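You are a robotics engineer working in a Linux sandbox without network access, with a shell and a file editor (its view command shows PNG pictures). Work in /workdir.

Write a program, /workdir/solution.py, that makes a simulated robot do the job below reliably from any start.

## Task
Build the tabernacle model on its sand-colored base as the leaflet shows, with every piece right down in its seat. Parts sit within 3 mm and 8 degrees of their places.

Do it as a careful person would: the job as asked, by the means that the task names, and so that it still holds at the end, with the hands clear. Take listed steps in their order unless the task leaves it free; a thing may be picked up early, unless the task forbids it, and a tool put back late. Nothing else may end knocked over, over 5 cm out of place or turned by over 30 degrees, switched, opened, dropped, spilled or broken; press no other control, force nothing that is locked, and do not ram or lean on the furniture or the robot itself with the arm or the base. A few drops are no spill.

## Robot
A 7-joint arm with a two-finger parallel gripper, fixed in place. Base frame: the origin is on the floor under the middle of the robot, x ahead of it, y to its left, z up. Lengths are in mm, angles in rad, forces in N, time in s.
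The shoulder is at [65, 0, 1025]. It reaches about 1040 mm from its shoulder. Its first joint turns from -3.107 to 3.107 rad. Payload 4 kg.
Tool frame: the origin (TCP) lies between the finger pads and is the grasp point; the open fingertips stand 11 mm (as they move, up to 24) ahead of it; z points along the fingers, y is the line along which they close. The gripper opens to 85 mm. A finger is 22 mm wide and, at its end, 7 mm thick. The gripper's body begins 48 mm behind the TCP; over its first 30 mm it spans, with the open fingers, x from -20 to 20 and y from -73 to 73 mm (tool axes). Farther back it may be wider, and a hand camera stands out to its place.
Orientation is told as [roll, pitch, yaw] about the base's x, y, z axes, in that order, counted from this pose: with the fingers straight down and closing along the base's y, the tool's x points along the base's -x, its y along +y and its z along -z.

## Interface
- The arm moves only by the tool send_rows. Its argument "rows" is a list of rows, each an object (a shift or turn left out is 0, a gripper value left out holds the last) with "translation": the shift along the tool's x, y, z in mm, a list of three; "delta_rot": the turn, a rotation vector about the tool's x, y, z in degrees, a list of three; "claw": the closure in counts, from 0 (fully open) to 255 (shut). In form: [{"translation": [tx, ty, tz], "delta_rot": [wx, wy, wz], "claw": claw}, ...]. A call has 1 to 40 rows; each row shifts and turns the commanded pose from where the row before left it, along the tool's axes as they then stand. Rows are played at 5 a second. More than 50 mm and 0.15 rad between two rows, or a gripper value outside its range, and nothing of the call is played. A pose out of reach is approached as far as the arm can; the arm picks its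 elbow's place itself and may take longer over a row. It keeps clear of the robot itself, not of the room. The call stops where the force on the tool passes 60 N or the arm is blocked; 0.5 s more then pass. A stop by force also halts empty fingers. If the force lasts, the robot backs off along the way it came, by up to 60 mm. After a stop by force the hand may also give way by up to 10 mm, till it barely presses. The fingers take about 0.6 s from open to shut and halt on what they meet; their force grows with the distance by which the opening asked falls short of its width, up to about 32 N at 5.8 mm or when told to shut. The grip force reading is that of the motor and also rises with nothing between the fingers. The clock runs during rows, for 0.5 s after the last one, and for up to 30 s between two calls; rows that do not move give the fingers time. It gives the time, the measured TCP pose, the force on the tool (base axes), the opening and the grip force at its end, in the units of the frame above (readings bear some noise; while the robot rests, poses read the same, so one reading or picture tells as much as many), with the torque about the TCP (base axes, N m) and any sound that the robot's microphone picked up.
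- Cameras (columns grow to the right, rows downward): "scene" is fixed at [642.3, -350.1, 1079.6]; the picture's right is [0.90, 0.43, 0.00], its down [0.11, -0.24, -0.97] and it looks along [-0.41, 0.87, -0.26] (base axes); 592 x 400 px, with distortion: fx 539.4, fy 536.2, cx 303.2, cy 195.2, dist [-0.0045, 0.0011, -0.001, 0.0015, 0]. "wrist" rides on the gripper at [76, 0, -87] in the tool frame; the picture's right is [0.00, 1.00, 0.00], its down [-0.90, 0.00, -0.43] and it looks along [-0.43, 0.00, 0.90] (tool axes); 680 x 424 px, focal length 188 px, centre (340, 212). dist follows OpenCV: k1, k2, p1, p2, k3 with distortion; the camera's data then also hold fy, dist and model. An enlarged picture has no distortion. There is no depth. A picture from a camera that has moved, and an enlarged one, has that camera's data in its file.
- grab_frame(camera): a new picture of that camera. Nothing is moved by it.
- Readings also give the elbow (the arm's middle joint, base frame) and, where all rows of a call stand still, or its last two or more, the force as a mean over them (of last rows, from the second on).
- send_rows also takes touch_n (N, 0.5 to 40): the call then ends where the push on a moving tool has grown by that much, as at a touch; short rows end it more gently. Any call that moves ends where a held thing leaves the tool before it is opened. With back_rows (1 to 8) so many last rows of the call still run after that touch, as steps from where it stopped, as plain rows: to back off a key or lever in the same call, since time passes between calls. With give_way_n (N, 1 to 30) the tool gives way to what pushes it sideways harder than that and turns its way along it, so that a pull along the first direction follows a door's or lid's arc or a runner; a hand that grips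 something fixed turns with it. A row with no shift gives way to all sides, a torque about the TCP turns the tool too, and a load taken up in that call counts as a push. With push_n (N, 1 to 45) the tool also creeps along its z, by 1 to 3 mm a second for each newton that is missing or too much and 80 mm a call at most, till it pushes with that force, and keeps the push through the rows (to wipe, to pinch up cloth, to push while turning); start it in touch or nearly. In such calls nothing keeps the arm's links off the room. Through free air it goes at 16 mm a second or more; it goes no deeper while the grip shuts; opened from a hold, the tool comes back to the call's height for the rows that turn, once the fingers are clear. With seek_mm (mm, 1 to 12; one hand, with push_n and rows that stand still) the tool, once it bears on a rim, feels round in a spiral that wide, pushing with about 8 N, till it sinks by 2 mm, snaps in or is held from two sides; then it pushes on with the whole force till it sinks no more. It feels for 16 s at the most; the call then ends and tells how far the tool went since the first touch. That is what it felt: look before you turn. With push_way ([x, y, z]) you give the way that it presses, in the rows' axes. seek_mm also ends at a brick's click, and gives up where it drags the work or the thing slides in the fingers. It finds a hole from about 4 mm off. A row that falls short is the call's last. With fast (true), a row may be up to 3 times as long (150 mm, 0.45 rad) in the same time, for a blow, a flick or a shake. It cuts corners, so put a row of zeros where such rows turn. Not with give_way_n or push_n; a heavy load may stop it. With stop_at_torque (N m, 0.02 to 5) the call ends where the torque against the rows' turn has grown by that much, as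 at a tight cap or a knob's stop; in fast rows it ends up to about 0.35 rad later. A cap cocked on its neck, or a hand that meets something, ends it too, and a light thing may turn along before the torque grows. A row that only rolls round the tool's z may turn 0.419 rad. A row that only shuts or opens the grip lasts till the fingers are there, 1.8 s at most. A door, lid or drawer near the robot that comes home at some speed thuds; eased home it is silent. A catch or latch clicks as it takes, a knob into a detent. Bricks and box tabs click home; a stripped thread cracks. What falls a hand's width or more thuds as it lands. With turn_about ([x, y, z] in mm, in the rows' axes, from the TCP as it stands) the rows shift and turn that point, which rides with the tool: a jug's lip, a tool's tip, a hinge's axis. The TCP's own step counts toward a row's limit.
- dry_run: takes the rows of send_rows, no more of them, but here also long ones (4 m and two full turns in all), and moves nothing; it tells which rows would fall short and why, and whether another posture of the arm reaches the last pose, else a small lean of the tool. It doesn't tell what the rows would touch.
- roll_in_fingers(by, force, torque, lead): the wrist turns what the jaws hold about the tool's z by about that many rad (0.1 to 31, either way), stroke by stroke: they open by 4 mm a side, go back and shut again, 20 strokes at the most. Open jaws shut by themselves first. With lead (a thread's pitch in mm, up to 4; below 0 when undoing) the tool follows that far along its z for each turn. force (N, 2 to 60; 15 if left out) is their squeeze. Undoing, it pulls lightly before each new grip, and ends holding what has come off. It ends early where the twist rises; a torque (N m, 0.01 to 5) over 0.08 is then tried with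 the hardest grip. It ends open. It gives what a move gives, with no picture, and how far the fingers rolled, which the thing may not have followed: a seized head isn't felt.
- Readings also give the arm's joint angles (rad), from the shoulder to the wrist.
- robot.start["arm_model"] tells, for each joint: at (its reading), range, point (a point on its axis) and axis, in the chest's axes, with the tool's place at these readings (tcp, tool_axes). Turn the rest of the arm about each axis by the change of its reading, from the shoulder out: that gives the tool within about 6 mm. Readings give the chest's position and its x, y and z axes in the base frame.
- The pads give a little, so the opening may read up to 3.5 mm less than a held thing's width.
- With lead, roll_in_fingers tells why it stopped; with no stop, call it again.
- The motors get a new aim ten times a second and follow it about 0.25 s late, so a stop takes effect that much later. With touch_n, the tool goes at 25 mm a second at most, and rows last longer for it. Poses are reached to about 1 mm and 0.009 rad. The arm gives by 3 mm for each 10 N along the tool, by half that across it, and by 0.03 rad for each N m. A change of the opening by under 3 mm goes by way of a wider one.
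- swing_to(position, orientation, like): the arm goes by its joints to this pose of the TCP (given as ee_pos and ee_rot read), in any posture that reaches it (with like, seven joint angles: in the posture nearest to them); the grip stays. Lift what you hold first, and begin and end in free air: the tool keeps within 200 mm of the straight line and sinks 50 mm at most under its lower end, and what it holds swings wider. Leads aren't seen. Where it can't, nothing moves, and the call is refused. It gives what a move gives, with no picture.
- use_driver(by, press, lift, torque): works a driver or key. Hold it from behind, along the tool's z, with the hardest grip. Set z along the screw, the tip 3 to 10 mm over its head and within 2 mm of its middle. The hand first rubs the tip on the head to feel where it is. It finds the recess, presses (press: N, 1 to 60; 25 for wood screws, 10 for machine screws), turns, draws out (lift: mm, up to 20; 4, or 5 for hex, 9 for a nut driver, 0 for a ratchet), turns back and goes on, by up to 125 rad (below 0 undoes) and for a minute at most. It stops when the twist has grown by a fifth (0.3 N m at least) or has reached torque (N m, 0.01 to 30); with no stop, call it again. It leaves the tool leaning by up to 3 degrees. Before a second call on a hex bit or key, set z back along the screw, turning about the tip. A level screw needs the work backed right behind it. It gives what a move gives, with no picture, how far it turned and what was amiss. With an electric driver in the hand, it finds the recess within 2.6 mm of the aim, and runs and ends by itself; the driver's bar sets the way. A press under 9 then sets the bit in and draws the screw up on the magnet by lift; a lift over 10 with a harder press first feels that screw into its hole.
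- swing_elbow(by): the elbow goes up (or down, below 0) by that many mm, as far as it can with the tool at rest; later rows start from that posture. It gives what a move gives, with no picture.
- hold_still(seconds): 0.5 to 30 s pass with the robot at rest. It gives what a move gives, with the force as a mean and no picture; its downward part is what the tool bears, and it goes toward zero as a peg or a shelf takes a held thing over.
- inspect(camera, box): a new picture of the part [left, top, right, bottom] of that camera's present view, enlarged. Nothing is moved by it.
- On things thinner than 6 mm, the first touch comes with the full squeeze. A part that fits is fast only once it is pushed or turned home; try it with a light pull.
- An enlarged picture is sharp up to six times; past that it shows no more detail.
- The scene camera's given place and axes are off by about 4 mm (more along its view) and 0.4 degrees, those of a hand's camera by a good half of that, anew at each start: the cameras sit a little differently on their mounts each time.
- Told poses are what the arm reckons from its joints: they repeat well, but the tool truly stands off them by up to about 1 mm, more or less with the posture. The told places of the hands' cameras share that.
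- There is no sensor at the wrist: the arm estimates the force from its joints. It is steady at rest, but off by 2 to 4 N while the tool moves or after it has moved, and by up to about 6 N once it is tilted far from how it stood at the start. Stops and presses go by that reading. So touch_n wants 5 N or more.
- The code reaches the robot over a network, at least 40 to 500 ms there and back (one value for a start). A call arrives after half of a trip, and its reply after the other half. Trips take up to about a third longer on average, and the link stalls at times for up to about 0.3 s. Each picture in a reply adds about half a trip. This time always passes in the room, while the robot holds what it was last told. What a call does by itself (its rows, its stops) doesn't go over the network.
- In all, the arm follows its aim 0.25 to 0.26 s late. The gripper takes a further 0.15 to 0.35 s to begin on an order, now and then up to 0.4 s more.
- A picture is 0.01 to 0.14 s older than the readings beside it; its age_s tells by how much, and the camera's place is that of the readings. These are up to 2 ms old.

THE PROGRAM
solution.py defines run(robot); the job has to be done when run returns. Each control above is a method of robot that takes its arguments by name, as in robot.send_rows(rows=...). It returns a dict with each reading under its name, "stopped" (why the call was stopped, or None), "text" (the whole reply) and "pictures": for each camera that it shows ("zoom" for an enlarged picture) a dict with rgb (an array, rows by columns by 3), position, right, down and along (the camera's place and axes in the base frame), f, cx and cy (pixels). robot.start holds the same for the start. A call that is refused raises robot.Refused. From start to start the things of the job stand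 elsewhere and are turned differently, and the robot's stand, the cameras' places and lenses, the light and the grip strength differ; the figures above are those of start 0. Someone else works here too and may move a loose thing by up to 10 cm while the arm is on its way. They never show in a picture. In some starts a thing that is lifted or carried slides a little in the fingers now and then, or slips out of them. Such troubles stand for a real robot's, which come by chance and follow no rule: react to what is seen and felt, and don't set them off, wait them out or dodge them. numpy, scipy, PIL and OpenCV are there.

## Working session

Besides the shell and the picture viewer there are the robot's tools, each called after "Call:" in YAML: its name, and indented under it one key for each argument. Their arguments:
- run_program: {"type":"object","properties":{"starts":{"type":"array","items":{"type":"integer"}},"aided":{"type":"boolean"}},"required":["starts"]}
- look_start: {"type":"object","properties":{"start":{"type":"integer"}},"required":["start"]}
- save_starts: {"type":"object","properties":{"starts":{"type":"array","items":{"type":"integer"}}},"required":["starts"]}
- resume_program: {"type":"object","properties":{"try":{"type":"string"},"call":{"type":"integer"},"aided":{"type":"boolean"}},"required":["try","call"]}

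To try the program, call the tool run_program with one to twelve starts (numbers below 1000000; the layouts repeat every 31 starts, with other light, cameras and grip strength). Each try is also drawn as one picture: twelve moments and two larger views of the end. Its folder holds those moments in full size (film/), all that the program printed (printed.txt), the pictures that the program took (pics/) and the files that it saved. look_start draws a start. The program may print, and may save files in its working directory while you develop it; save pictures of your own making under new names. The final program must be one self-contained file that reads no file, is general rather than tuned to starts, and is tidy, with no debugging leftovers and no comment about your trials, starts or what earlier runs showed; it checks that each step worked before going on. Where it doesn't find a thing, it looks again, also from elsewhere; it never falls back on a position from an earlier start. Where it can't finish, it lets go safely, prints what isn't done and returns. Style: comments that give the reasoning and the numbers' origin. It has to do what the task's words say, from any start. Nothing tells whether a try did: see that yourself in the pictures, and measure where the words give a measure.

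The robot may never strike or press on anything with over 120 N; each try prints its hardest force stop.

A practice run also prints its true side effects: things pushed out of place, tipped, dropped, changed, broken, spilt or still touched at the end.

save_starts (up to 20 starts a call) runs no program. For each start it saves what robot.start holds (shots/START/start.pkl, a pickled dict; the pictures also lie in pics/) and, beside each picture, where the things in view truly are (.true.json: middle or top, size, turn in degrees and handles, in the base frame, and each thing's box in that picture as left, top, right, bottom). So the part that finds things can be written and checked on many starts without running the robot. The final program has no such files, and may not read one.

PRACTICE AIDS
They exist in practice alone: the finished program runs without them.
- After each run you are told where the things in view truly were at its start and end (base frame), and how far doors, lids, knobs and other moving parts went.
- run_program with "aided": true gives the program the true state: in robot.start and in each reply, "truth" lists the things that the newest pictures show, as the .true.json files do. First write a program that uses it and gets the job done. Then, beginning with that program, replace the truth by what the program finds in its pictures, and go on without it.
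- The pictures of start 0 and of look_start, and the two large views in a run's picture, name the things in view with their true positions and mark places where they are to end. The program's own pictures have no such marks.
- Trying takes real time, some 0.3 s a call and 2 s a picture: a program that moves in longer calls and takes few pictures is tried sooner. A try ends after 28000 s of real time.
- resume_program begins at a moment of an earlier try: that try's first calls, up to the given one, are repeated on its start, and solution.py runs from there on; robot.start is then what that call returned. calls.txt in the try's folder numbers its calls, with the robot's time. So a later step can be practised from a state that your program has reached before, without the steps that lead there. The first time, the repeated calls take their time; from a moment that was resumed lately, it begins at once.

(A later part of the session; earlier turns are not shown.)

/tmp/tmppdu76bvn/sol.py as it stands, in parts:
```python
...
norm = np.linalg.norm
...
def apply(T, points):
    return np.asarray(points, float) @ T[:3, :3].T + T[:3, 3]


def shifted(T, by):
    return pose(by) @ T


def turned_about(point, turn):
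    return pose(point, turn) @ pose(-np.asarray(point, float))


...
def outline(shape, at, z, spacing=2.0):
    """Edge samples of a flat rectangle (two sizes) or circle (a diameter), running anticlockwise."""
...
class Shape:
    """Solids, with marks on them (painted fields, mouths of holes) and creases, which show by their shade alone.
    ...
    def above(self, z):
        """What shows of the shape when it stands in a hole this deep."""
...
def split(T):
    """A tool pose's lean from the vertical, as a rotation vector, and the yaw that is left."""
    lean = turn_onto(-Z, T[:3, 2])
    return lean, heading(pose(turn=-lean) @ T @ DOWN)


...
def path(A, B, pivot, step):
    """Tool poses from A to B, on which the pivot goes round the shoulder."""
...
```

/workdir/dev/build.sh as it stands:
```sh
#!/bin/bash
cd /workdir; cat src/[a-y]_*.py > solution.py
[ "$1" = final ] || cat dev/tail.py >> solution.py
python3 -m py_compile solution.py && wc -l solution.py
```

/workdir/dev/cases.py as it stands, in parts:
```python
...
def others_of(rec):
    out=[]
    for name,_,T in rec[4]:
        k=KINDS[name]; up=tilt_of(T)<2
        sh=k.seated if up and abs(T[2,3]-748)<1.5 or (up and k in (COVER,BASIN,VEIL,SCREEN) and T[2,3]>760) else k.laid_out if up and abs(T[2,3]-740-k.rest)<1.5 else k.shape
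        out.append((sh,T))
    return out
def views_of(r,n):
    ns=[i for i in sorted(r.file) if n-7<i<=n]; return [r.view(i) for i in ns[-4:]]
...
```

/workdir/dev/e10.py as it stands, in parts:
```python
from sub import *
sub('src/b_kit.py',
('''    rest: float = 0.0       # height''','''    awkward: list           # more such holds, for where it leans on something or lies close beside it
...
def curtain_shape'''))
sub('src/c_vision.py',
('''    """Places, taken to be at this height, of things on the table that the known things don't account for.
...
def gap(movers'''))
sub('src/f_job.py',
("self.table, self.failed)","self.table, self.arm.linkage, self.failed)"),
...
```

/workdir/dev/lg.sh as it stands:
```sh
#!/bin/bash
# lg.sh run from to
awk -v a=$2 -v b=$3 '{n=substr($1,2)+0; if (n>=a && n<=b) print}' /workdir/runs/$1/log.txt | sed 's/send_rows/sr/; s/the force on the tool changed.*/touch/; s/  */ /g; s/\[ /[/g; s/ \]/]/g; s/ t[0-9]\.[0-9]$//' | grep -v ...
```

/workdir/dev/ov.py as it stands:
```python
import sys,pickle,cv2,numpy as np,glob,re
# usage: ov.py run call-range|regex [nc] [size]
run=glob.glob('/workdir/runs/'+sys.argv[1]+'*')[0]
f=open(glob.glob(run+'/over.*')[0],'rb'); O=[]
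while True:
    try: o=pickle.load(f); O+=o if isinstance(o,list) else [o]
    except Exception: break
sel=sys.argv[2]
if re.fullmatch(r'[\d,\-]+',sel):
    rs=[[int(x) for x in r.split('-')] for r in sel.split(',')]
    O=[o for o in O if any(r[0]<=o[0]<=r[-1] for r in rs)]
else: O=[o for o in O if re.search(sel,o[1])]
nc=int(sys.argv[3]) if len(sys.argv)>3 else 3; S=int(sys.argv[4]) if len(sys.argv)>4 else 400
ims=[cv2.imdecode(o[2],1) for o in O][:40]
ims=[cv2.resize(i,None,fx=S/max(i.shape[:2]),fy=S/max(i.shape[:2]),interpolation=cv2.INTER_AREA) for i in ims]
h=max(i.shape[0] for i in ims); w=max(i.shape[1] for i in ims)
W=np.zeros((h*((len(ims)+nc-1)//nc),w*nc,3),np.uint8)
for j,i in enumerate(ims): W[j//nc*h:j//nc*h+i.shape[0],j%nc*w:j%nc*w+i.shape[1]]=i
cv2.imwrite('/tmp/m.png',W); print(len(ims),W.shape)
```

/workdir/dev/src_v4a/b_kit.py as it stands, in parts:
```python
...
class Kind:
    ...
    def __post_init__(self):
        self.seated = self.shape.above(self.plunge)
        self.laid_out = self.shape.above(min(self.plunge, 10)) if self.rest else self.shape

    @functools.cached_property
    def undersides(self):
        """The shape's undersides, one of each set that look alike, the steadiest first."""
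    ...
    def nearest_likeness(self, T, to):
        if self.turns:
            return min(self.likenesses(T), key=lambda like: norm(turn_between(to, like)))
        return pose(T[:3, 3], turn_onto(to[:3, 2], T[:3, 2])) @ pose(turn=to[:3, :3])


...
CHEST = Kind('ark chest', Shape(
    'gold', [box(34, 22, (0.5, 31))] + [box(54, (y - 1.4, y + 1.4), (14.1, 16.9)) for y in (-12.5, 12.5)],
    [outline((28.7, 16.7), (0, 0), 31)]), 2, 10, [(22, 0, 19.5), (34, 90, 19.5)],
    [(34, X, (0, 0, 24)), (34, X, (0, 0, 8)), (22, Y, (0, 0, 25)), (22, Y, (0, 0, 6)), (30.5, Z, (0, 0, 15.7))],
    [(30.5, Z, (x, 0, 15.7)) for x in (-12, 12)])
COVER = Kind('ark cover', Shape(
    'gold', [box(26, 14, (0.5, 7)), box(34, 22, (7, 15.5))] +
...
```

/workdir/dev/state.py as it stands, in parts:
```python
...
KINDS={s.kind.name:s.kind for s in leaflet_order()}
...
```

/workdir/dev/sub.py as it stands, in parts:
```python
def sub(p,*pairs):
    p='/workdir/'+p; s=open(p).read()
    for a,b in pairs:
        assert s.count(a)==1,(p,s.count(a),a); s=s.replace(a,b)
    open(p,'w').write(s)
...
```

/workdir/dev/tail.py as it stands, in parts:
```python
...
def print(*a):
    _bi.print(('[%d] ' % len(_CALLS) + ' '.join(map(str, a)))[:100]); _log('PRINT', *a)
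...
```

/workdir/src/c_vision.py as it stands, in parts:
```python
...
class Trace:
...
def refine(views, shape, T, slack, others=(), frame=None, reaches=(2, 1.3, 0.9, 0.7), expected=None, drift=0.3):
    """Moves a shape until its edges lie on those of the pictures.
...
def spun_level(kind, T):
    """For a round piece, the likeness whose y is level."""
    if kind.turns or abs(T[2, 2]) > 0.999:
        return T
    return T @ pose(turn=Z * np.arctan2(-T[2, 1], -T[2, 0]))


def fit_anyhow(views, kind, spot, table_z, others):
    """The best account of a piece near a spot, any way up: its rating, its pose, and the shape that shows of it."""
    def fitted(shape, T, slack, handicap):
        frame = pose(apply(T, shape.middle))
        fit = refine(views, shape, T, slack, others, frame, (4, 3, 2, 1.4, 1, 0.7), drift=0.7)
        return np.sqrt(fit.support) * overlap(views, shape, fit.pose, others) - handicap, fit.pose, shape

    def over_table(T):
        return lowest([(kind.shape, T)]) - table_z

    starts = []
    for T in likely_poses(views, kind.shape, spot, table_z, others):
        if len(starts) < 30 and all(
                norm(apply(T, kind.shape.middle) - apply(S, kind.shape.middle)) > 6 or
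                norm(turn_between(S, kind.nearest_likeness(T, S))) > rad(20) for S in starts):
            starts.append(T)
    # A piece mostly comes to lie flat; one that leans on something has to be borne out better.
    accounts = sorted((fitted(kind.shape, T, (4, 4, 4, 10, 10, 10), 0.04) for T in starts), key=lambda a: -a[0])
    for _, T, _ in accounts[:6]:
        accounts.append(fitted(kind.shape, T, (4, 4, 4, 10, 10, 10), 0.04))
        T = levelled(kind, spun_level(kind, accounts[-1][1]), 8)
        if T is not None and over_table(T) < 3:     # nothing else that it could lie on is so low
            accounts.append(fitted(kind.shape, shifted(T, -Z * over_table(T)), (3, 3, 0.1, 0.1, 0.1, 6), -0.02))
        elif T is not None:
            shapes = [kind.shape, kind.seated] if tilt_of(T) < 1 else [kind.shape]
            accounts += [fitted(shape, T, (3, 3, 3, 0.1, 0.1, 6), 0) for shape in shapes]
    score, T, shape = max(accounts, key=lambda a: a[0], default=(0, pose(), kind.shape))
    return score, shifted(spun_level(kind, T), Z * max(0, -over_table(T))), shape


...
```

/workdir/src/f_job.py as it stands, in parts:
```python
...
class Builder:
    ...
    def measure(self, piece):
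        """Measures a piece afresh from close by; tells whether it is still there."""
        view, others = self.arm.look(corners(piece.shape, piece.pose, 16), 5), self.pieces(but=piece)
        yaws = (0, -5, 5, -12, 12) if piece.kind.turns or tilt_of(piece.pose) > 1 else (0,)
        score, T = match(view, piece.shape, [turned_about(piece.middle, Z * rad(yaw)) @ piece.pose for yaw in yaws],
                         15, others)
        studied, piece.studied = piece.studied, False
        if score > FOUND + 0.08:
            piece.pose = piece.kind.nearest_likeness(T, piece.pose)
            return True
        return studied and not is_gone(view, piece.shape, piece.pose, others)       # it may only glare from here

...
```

```bash
cd /workdir/dev; python3 - <<'E'
from sub import *
sub('src/b_kit.py',("""COVER = Kind(""","""CHEST_MOUTH = Shape('gold', CHEST.shape.solids, [outline((28.7, 16.7), (0, 0), 31, 1)], only_marks=True)
COVER = Kind("""))
sub('src/c_vision.py',("""def fit_anyhow(""","""def turned_over(views, kind, T, others):
    \"\"\"The chest's outline is the same upside down; only its open mouth tells. Gives that other pose if it is the true one.

    The open face bears out some 0.8 of the mouth's edge; the closed one, by its glints, up to 0.35.
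    \"\"\"
    def weight(P):
        fit = refine(views, CHEST_MOUTH, P, (0.4, 0.4, 0.4, 0.5, 0.5, 0.5), others, reaches=(1, 0.7))
        return fit.count * (fit.support - 0.47)

    other = T @ turned_about(kind.shape.middle, X * np.pi)
    return other if kind is CHEST and weight(other) > weight(T) else None


def fit_anyhow("""),
("""    return score, shifted(spun_level(kind, T), Z * max(0, -over_table(T))), shape
""","""    if (other := turned_over(views, kind, T, others)) is not None:
        T, shape = other, kind.shape
    return score, shifted(spun_level(kind, T), Z * max(0, -over_table(T))), shape
"""))
sub('src/f_job.py',("""            piece.pose = piece.kind.nearest_likeness(T, piece.pose)
            return True
""","""            piece.pose = piece.kind.nearest_likeness(T, piece.pose)
            return not piece.astray or turned_over([view], piece.kind, T, others) is None
"""),('"""Measures a piece afresh from close by; tells whether it is still there."""','"""Measures a piece afresh from close by; tells whether it is there as it was thought to be."""'))
E
./story.sh 019_start46 0 99999 | head -90
```

```text
[107] INJECT ark cover 2 21
[127] ANYHOW ark cover 0.83 mid [372.06 409.11 754.6] up [0. -0. 1.]
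[153] INJECT lampstand 16 25
[173] ANYHOW lampstand 0.66 mid [432.65 397.42 753.8] up [-0.05 0.97 0.2]
[173] PLAN lampstand None t0.0
[173] STAGE slants 16 60 up [0.05 -0.97 0.2] [0. 0. 1.] centre [0. -9.51 42.3] to [294.65 463.42 739.9]
[220] INJECT bread table 16 27
[240] ANYHOW bread table 0.60 mid [480.7 412.55 769.9] up [0. 0. -1.]
[240] PLAN bread table None t0.0
[240] STAGE slants 45 45 up [0. 0. -1.] [-1. -0. 0.] centre [-6.36 0. 6.7] to [344.8 398.45 754.9]
[254] PLAN bread table None t0.0
[254] STAGE slants 45 45 up [-1. -0. 0.] [0. 0. 1.] centre [-6.36 0. 25.2] to [357.7 385.55 739.4]
[314] PRINT bread table: it won't go down into its seat
[328] PRINT bread table: it isn't where it was
[344] ANYHOW bread table 0.79 mid [355.9 390.11 757.6] up [-0. 0. -1.]
[344] PLAN bread table None t0.0
[344] STAGE slants 45 45 up [-0. 0. -1.] [1. 0. 0.] centre [6.36 0. 6.7] to [371.81 371.21 754.9]
[433] ANYHOW pillar 0.32 mid [540.66 633.92 788.5] up [-0.98 -0. -0.2]
[440] ANYHOW pillar 0.34 mid [539.22 649.55 789.2] up [0. 0. 1.]
[447] ANYHOW pillar 0.26 mid [537.8 657.02 819.3] up [-1. -0. -0.]
[754] ANYHOW door screen 0.70 mid [138.11 521.55 774.4] up [-0. 0. 1.]
[802] PRINT laver foot: the arm didn't arrive (stopped in row 19: the held thing left the tool; the commanded pose is now the measured one)
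[818] ANYHOW laver foot 0.75 mid [513.73 291.05 753.9] up [0. -0. 1.]
[871] ANYHOW short wall 0.19 mid [531.39 685.01 821.4] up [0.04 -0.16 -0.9]
[878] ANYHOW short wall 0.04 mid [562.88 654.27 830.9] up [0.76 -0.46 -0.4]
[885] ANYHOW short wall 0.21 mid [537.05 650.2 828.6] up [-0.44 0.24 -0.8]
[1021] PRINT short wall: it isn't in sight
[1195] INJECT short wall 8 22
[1220] ANYHOW short wall 0.49 mid [294.26 674.92 783.4] up [-0. 0. -1.]
[1227] ANYHOW short wall 0.61 mid [332.78 592.02 752.8] up [-0.02 1. 0.0]
[1227] PLAN short wall None t0.0
[1227] PLAN short wall None t1.1
[1227] PLAN short wall None t0.0
[1227] PRINT short wall: there is no way to grip it
[1243] ANYHOW short wall 0.54 mid [295.92 668.87 782.7] up [-1. 0.07 -0.0]
[1243] STAGE slants 11 15 up [1. -0.07 -0.0] [1. 0. 0.] centre [4.83 -1.29 37.7] to [406.61 333.17 778.9]
[1247] PRINT short wall: the arm didn't arrive (stopped in row 5: the force on the tool changed by as much as was asked; the commanded pose now lies o
[1254] STAGE slants 4 0 up [-1. 0.07 -0.0] [-1. -0. 0.] centre [-5.9 8.8 37.7] to [406.61 333.17 778.9]
[1256] PRINT short wall: it isn't where it was
[1275] STAGE slants 0 0 up [0. -1. -0.] [0. -1. 0.] centre [0. -5. 45.] to [393.33 349.65 743.2]
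[1279] PRINT short wall: the arm didn't arrive (stopped in row 3: the force on the tool changed by as much as was asked; the commanded pose now lies o
[1286] PRINT short wall: it isn't where it was
[1347] PRINT short wall: it won't go down into its seat
[1364] PRINT short wall: it isn't where it was
```

```bash
cd /workdir/dev; python3 ov.py 019_start46 240-243,1220-1346 7 220; ./lg.sh 019_start46 1300 1350 | head -70
```

```text
40 (1320, 1540, 3)
[1301] sr 17 {} [278.9, 494.3, 881.5] F [0.0, 1.9, -0.2] w 85.2 q357 [0.3, -0.5, 0.5] 
[1303] sr 17 {} [315.8, 599.9, 914.7] F [-1.4, 2.7, 0.6] w 85.2 q357 [0.7, -0.8, -1.2] 
[1305] ANYHOW short wall 0.49 mid [296.88 662.6 778.93] up [-1. 0. -0.] spot [323.36 595.39 754.92] t11.4
[1306] sr 30 {} [308.3, 659.8, 915.5] F [-0.5, 0.1, -1.4] w 85.2 q357 [0.5, -0.2, 1.6] 
[1308] sr 17 {} [262.3, 558.7, 882.7] F [-2.1, 0.9, -1.0] w 85.2 q357 [0.6, -0.7, 0.6] 
[1310] sr 17 {} [290.2, 667.0, 914.8] F [-1.9, 1.5, -0.7] w 85.2 q357 [0.8, -1.0, -1.4] 
[1312] ANYHOW short wall 0.61 mid [292.01 671.7 779.61] up [-0. 0.13 0.99] spot [299.45 663.4 754.92] t10.8
[1312] misfit [113.19 -5.74 7.37] [-29.99 109.23 -5.74]
[1312] PLAN short wall cost 4.6 w6.7 tilt 20 slide 0 lean 0.0/0.0 t0.1 rt3970 [288.7 668.16 742.17]
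[1313] sr 16 {} [277.1, 633.3, 1033.6] F [0.1, 0.4, -1.3] w 85.2 q357 [0.8, -0.7, 0.1] 
[1314] swing_to 0 {'position': [276.7905986168417, 633.3693250834106, 1033.6749515943166], 'orientation': [-4.440892098500626e-16, 0.05034724085844866
[1315] sr 4 {} [277.3, 633.6, 1033.7] F [-0.8, 1.0, -2.6] w 85.2 q357 [-0.0, 0.0, 0.0] 
[1316] sr 16 {} [303.7, 676.4, 882.9] F [-0.4, 1.9, -0.2] w 18.5 q357 [-0.3, -0.1, 1.2] 
[1317] match short wall 0.61 [287.25 668.48 741.75 -7.03 2.99 -45.12] moved [-1.45 0.31]
[1318] sr 2 {} [304.0, 676.3, 875.2] F [0.6, 0.9, -1.0] w 18.5 q357 [-0.3, -0.1, 1.2] 
[1319] sr 13 {'touch_n': 7} [299.6, 672.3, 828.6] F [-0.4, 1.6, -0.4] w 18.5 q357 [-0.3, -0.1, 1.2] 
[1320] sr 3 {} [299.3, 672.3, 828.9] F [-1.6, 0.7, 0.0] w 7.2 q357 [-0.3, -0.1, 1.2] 
[1321] sr 4 {'touch_n': 20} [299.8, 672.8, 842.9] F [-0.2, 2.6, -0.9] w 6.8 q357 [-0.3, -0.1, 1.2] 
[1321] TRUE long wall [291. 673. 798.] -45.0 tilt 8
[1321] ROUTE 19 h [86 86 86 85 85 85 85 85 84 80 74 71 68 54 40 34 34 33 32] end 32
[1322] sr 26 {} [376.4, 597.9, 859.5] F [-0.7, 1.1, -0.4] w 6.8 q357 [0.3, -0.1, -0.4] 
[1322] TRUE long wall [382. 602. 814.] -141.0 tilt 0
[1324] held short wall 0.64 252 dfoot [1.62 0.42 -1.96] drot [0.03 -0.03 -0.] nv 2
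[1324] base 0.71 460 [-0.39 0.29 -0.6 0.24 0.09 -0.1]
[1325] sr 2 {} [374.9, 598.4, 860.1] F [-1.2, 1.1, -0.6] w 6.8 q357 [0.3, -0.1, -0.4] 
[1326] sr 6 {'touch_n': 7} [376.3, 598.4, 848.1] F [-1.6, 1.3, 0.4] w 6.8 q357 [0.3, -0.1, -0.4] 
[1326] TRUE long wall [382. 603. 803.] -141.0 tilt 0
[1328] held short wall 0.63 256 dfoot [0.61 0.08 0.89] drot [0.06 1.5 -0.07] nv 2
[1328] base 0.74 436 [-0.01 -0.07 -0.67 0.2 0.06 0.03]
[1329] sr 4 {} [377.3, 599.3, 847.7] F [-0.7, 0.8, 2.5] w 6.8 q357 [0.3, -0.1, -0.4] 
[1330] sr 12 {'touch_n': 7} [376.7, 599.4, 847.7] F [-0.8, 0.7, 0.0] w 6.8 q357 [0.3, -0.1, -0.4] stopped in row 5: touch
[1332] held short wall 0.69 248 dfoot [-1.09 -0.16 -0.81] drot [0. -1.74 0.1] nv 2
[1332] base 0.70 457 [0.19 -0.1 -0.72 0.22 0.09 -0.02]
[1332] base 0.70 457 [0.19 -0.1 -0.72 0.22 0.09 -0.02]
[1332] misfit [1.4 14.42 1.97] [1.58 -0.02 14.42]
[1333] sr 4 {} [376.4, 599.3, 849.2] F [-0.5, 1.3, -1.7] w 6.8 q357 [0.3, -0.1, -0.4] 
[1335] held short wall 0.67 257 dfoot [-0.25 -0. 0.81] drot [0.08 0.59 -0.05] nv 2
[1335] base 0.69 461 [-0.14 0.15 -0.41 0.21 0.08 -0.02]
[1335] base 0.69 461 [-0.14 0.15 -0.41 0.2 0.08 -0.01]
[1336] sr 4 {} [376.2, 599.4, 848.2] F [-0.8, 0.8, 0.8] w 6.8 q357 [0.3, -0.1, -0.4] 
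[1337] sr 12 {'touch_n': 7} [376.1, 599.5, 848.2] F [-0.6, 0.6, 0.3] w 6.8 q357 [0.3, -0.1, -0.4] stopped in row 5: touch
[1339] held short wall 0.69 259 dfoot [-0.9 -0.11 0.04] drot [0.07 -0.68 -0.] nv 2
[1339] base 0.71 439 [0.05 -0.13 -0.58 0.19 0.07 0.01]
[1339] misfit [0.47 13.67 0.64] [0.47 -0.18 13.67]
[1340] sr 4 {} [376.2, 599.5, 850.0] F [-0.7, 1.2, -1.1] w 6.8 q357 [0.3, -0.1, -0.4] 
[1342] held short wall 0.69 260 dfoot [0.16 -0.15 -0.02] drot [0.03 0.11 0.1] nv 2
[1342] base 0.70 448 [-0.04 -0.08 -0.79 0.22 0.04 0.02]
[1343] sr 4 {} [376.4, 598.8, 848.2] F [-0.6, 0.9, 2.1] w 6.8 q357 [0.3, -0.1, -0.4] 
[1344] sr 12 {'touch_n': 7} [376.3, 598.7, 848.1] F [-0.7, 0.5, 0.7] w 6.8 q357 [0.3, -0.1, -0.4] stopped in row 5: touch
[1346] held short wall 0.62 259 dfoot [-0.1 0.08 0.06] drot [0.03 -0. -0.08] nv 2
[1346] base 0.71 452 [0.27 0.18 -0.66 0.19 0.08 -0.03]
[1346] misfit [0.58 13.63 0.26] [0.55 -0.22 13.63]
[1347] sr 4 {} [376.3, 599.4, 849.8] F [-0.5, 0.9, -0.4] w 6.8 q357 [0.3, -0.1, -0.4] 
[1347] PRINT short wall: it won't go down into its seat
[1348] sr 4 {} [376.2, 598.9, 864.1] F [0.0, -0.1, -1.3] w 6.8 q357 [0.3, -0.1, -0.4] 
[1348] TRUE long wall [381. 603. 819.] -141.0 tilt 1
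[1348] ROUTE 30 h [47 68 73 70 31 14 14 14 14 14] end 14
[1349] sr 34 {} [374.2, 357.8, 841.2] F [-1.9, 2.2, -1.2] w 6.8 q357 [0.1, 0.0, -0.1] 
[1349] TRUE long wall [379. 362. 796.] -135.0 tilt 1
```

View /tmp/m.png

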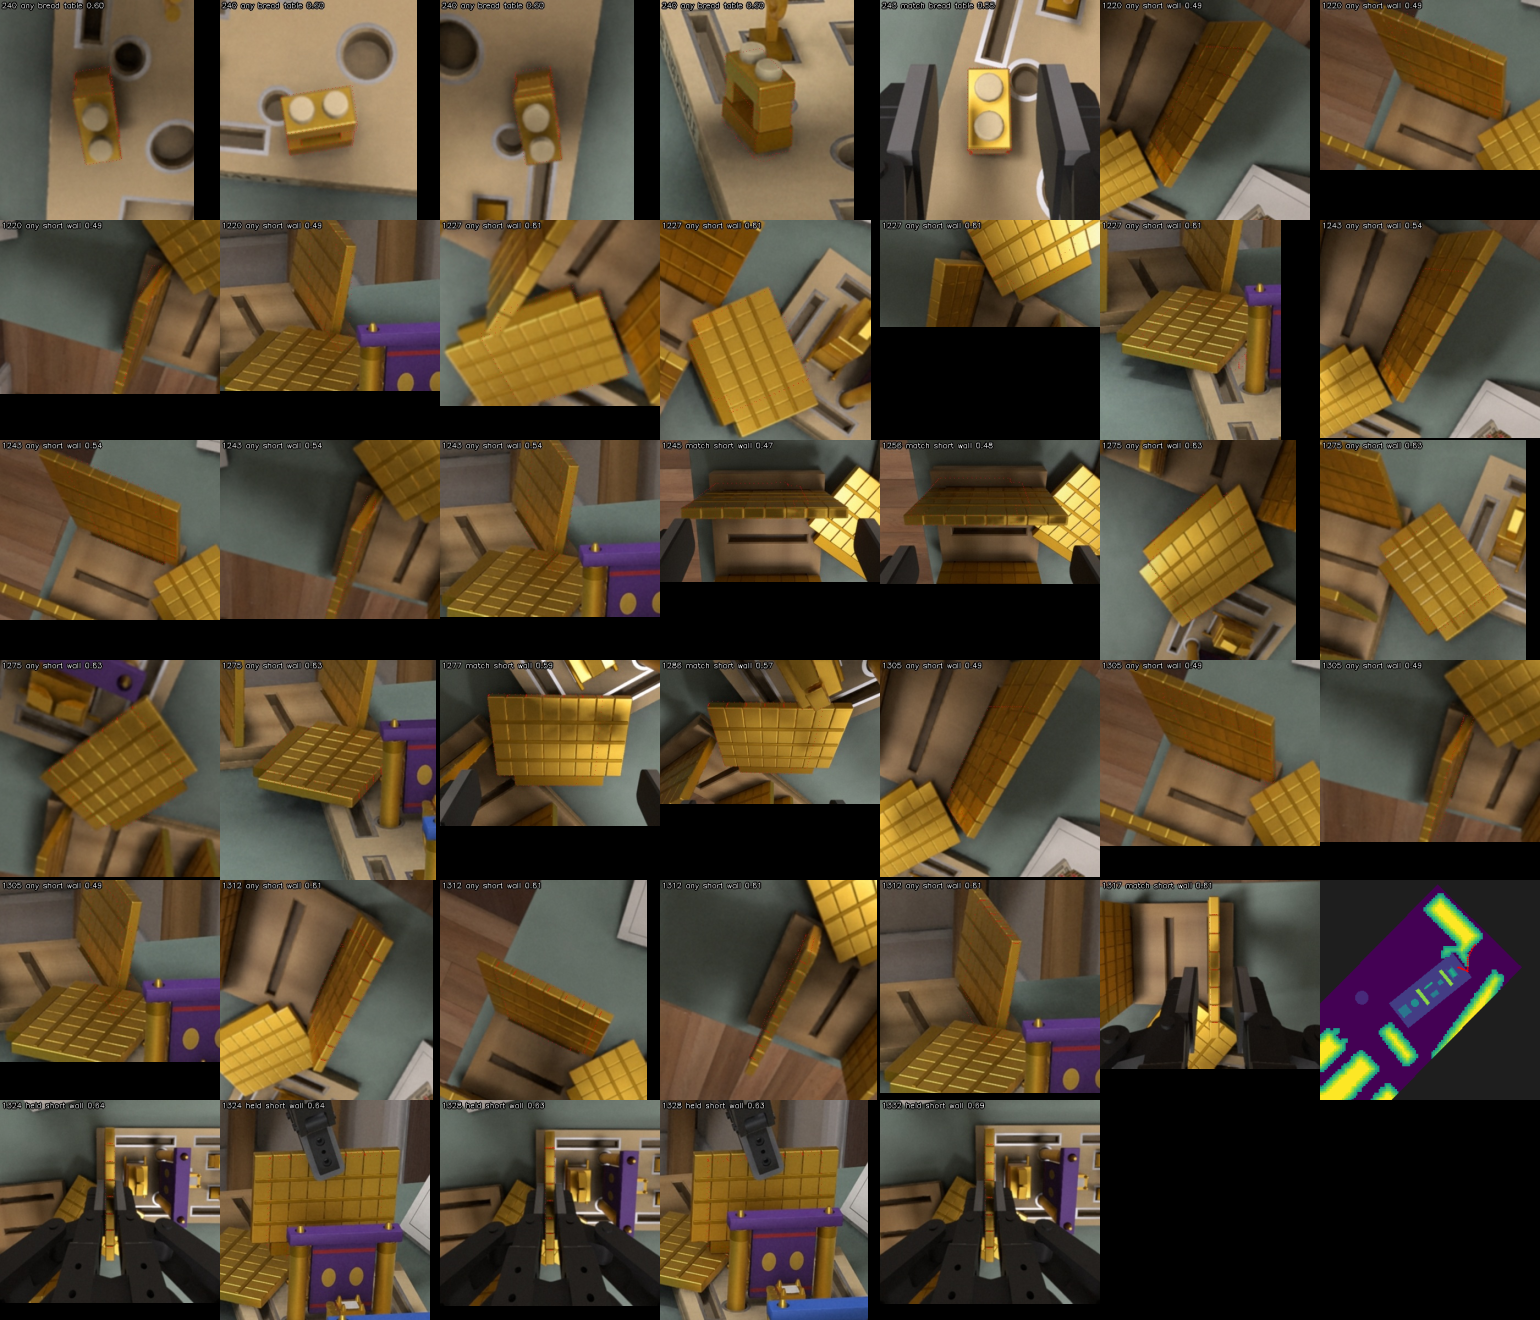

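```bash
cd /workdir/dev; python3 - <<'E'
from sub import *
sub('src/b_kit.py',("""        self.laid_out = self.shape.above(min(self.plunge, 10)) if self.rest else self.shape
""","""        self.laid_out = self.shape.above(min(self.plunge, 10)) if self.rest else self.shape
        body = np.concatenate([solid.corners for solid in self.shape.solids if solid.plain])
        self.flip = turned_about((body.min(axis=0) + body.max(axis=0)) / 2, X * np.pi)      # upside down, in place
"""))
sub('src/c_vision.py',("""    other = T @ turned_about(kind.shape.middle, X * np.pi)
    return other if kind is CHEST and weight(other) > weight(T) else None
""","""    return kind is CHEST and weight(T @ kind.flip) > weight(T)
"""),
("""def turned_over(views, kind, T, others):
    \"\"\"The chest's outline is the same upside down; only its open mouth tells. Gives that other pose if it is the true one.
""","""def other_way_up(views, kind, T, others):
    \"\"\"Whether a piece is the other way up than T has it. The chest's outline doesn't tell, only its open mouth.
"""),
("""    if (other := turned_over(views, kind, T, others)) is not None:
        T, shape = other, kind.shape
""","""    if other_way_up(views, kind, T, others):
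        T, shape = T @ kind.flip, kind.shape
"""),
("""    def fitted(shape, T, slack, handicap):
""","""    def fitted(T, shape=kind.shape, slack=(4, 4, 4, 10, 10, 10), handicap=0.04):
"""),
("""    accounts = sorted((fitted(kind.shape, T, (4, 4, 4, 10, 10, 10), 0.04) for T in starts), key=lambda a: -a[0])
    for _, T, _ in accounts[:6]:
        accounts.append(fitted(kind.shape, T, (4, 4, 4, 10, 10, 10), 0.04))
""","""    accounts = sorted(map(fitted, starts), key=lambda a: -a[0])
    for T in [T for _, T, _ in accounts[:6]] + [T @ kind.flip for _, T, _ in accounts[:3]]:
        accounts.append(fitted(T))
"""),
("fitted(kind.shape, shifted(T, -Z * over_table(T)), (3,","fitted(shifted(T, -Z * over_table(T)), kind.shape, (3,"),
("fitted(shape, T, (3, 3, 3,","fitted(T, shape, (3, 3, 3,"))
sub('src/f_job.py',("return not piece.astray or turned_over([view], piece.kind, T, others) is None","return not (piece.astray and other_way_up([view], piece.kind, T, others))"))
E
cat > t_any.py <<'E'
from cases import *
k=0
for d in sorted(glob.glob('/workdir/runs/019_start*')):
    n=os.path.basename(d); r=Run(n); seen={}
    for rec in seq(d+'/any.seq'):
        m=re.search(r'\[%d\] ANYHOW .*? (0\.\d\d) mid \[(.*?)\] up \[(.*?)\]'%rec[0],r.log)
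        if not m or float(m.group(1))<0.5: continue
        seen[rec[1]]=seen.get(rec[1],0)+1
        if seen[rec[1]]>2: continue
        k+=1
        if k%2!=int(sys.argv[1]): continue
        kind=KINDS[rec[1]]; V=views_of(r,rec[0]); sc,T,sh=fit_anyhow(V,kind,rec[2],rec[3],others_of(rec))
        up=np.array([float(x) for x in m.group(3).split()]); mid=np.array([float(x) for x in m.group(2).split()])
        diff=norm(abs(up[:2])-abs(T[2,:2]))+abs(up[2]-T[2,2])>0.2 or norm(mid-apply(T,kind.shape.middle))>2.5
        print('DIFF' if diff else 'same',n,rec[0],rec[1],m.group(1),up,'-> %.2f'%sc,T[2,:3],flush=True)
E
(timeout 560 python3 t_any.py 0 > /tmp/a0 2>&1 & timeout 560 python3 t_any.py 1 > /tmp/a1 2>&1; wait); cat /tmp/a0 /tmp/a1 | grep -c same;  cat /tmp/a0 /tmp/a1 | grep -v same
```

```text
46
DIFF 019_start18 58 ark chest 0.77 [-0.  0. -1.] -> 0.77 [-0. -0.  1.]
DIFF 019_start19 160 bread table 0.67 [ 0. -1. -0.] -> 0.78 [-0. -1.  0.]
DIFF 019_start19 274 incense altar 0.63 [ 1. -0.  0.] -> 0.80 [ 1.  0. -0.]
DIFF 019_start19 303 incense altar 0.83 [ 0. -1. -0.] -> 0.83 [ 1.  0. -0.]
DIFF 019_start19 725 long wall 0.77 [-0.12  0.    0.99] -> 0.62 [-0.12 -0.14  0.98]
DIFF 019_start46 240 bread table 0.60 [ 0.  0. -1.] -> 0.73 [ 0. -0.  1.]
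DIFF 019_start46 475 pillar 0.77 [-0.  0.  1.] -> 0.77 [-0.  0.  1.]
DIFF 019_start8 195 incense altar 0.91 [-1.  0. -0.] -> 0.91 [ 0.  1. -0.]
```

```bash
cd /workdir/dev; sed -i 's/^DROPS = .*/DROPS = lambda kind: 0.1; DROP_SEED = 2; CAP = 4300/' tail.py; cd ..; dev/build.sh; python3 -c "import solution"; rm -f log.txt calls.seq over.seq any.seq; df -h /workdir | tail -1; du -sh runs
```

```text
2434 solution.py
/dev/vda        252G  7.1G   75G   9% /
5.6G	runs
```

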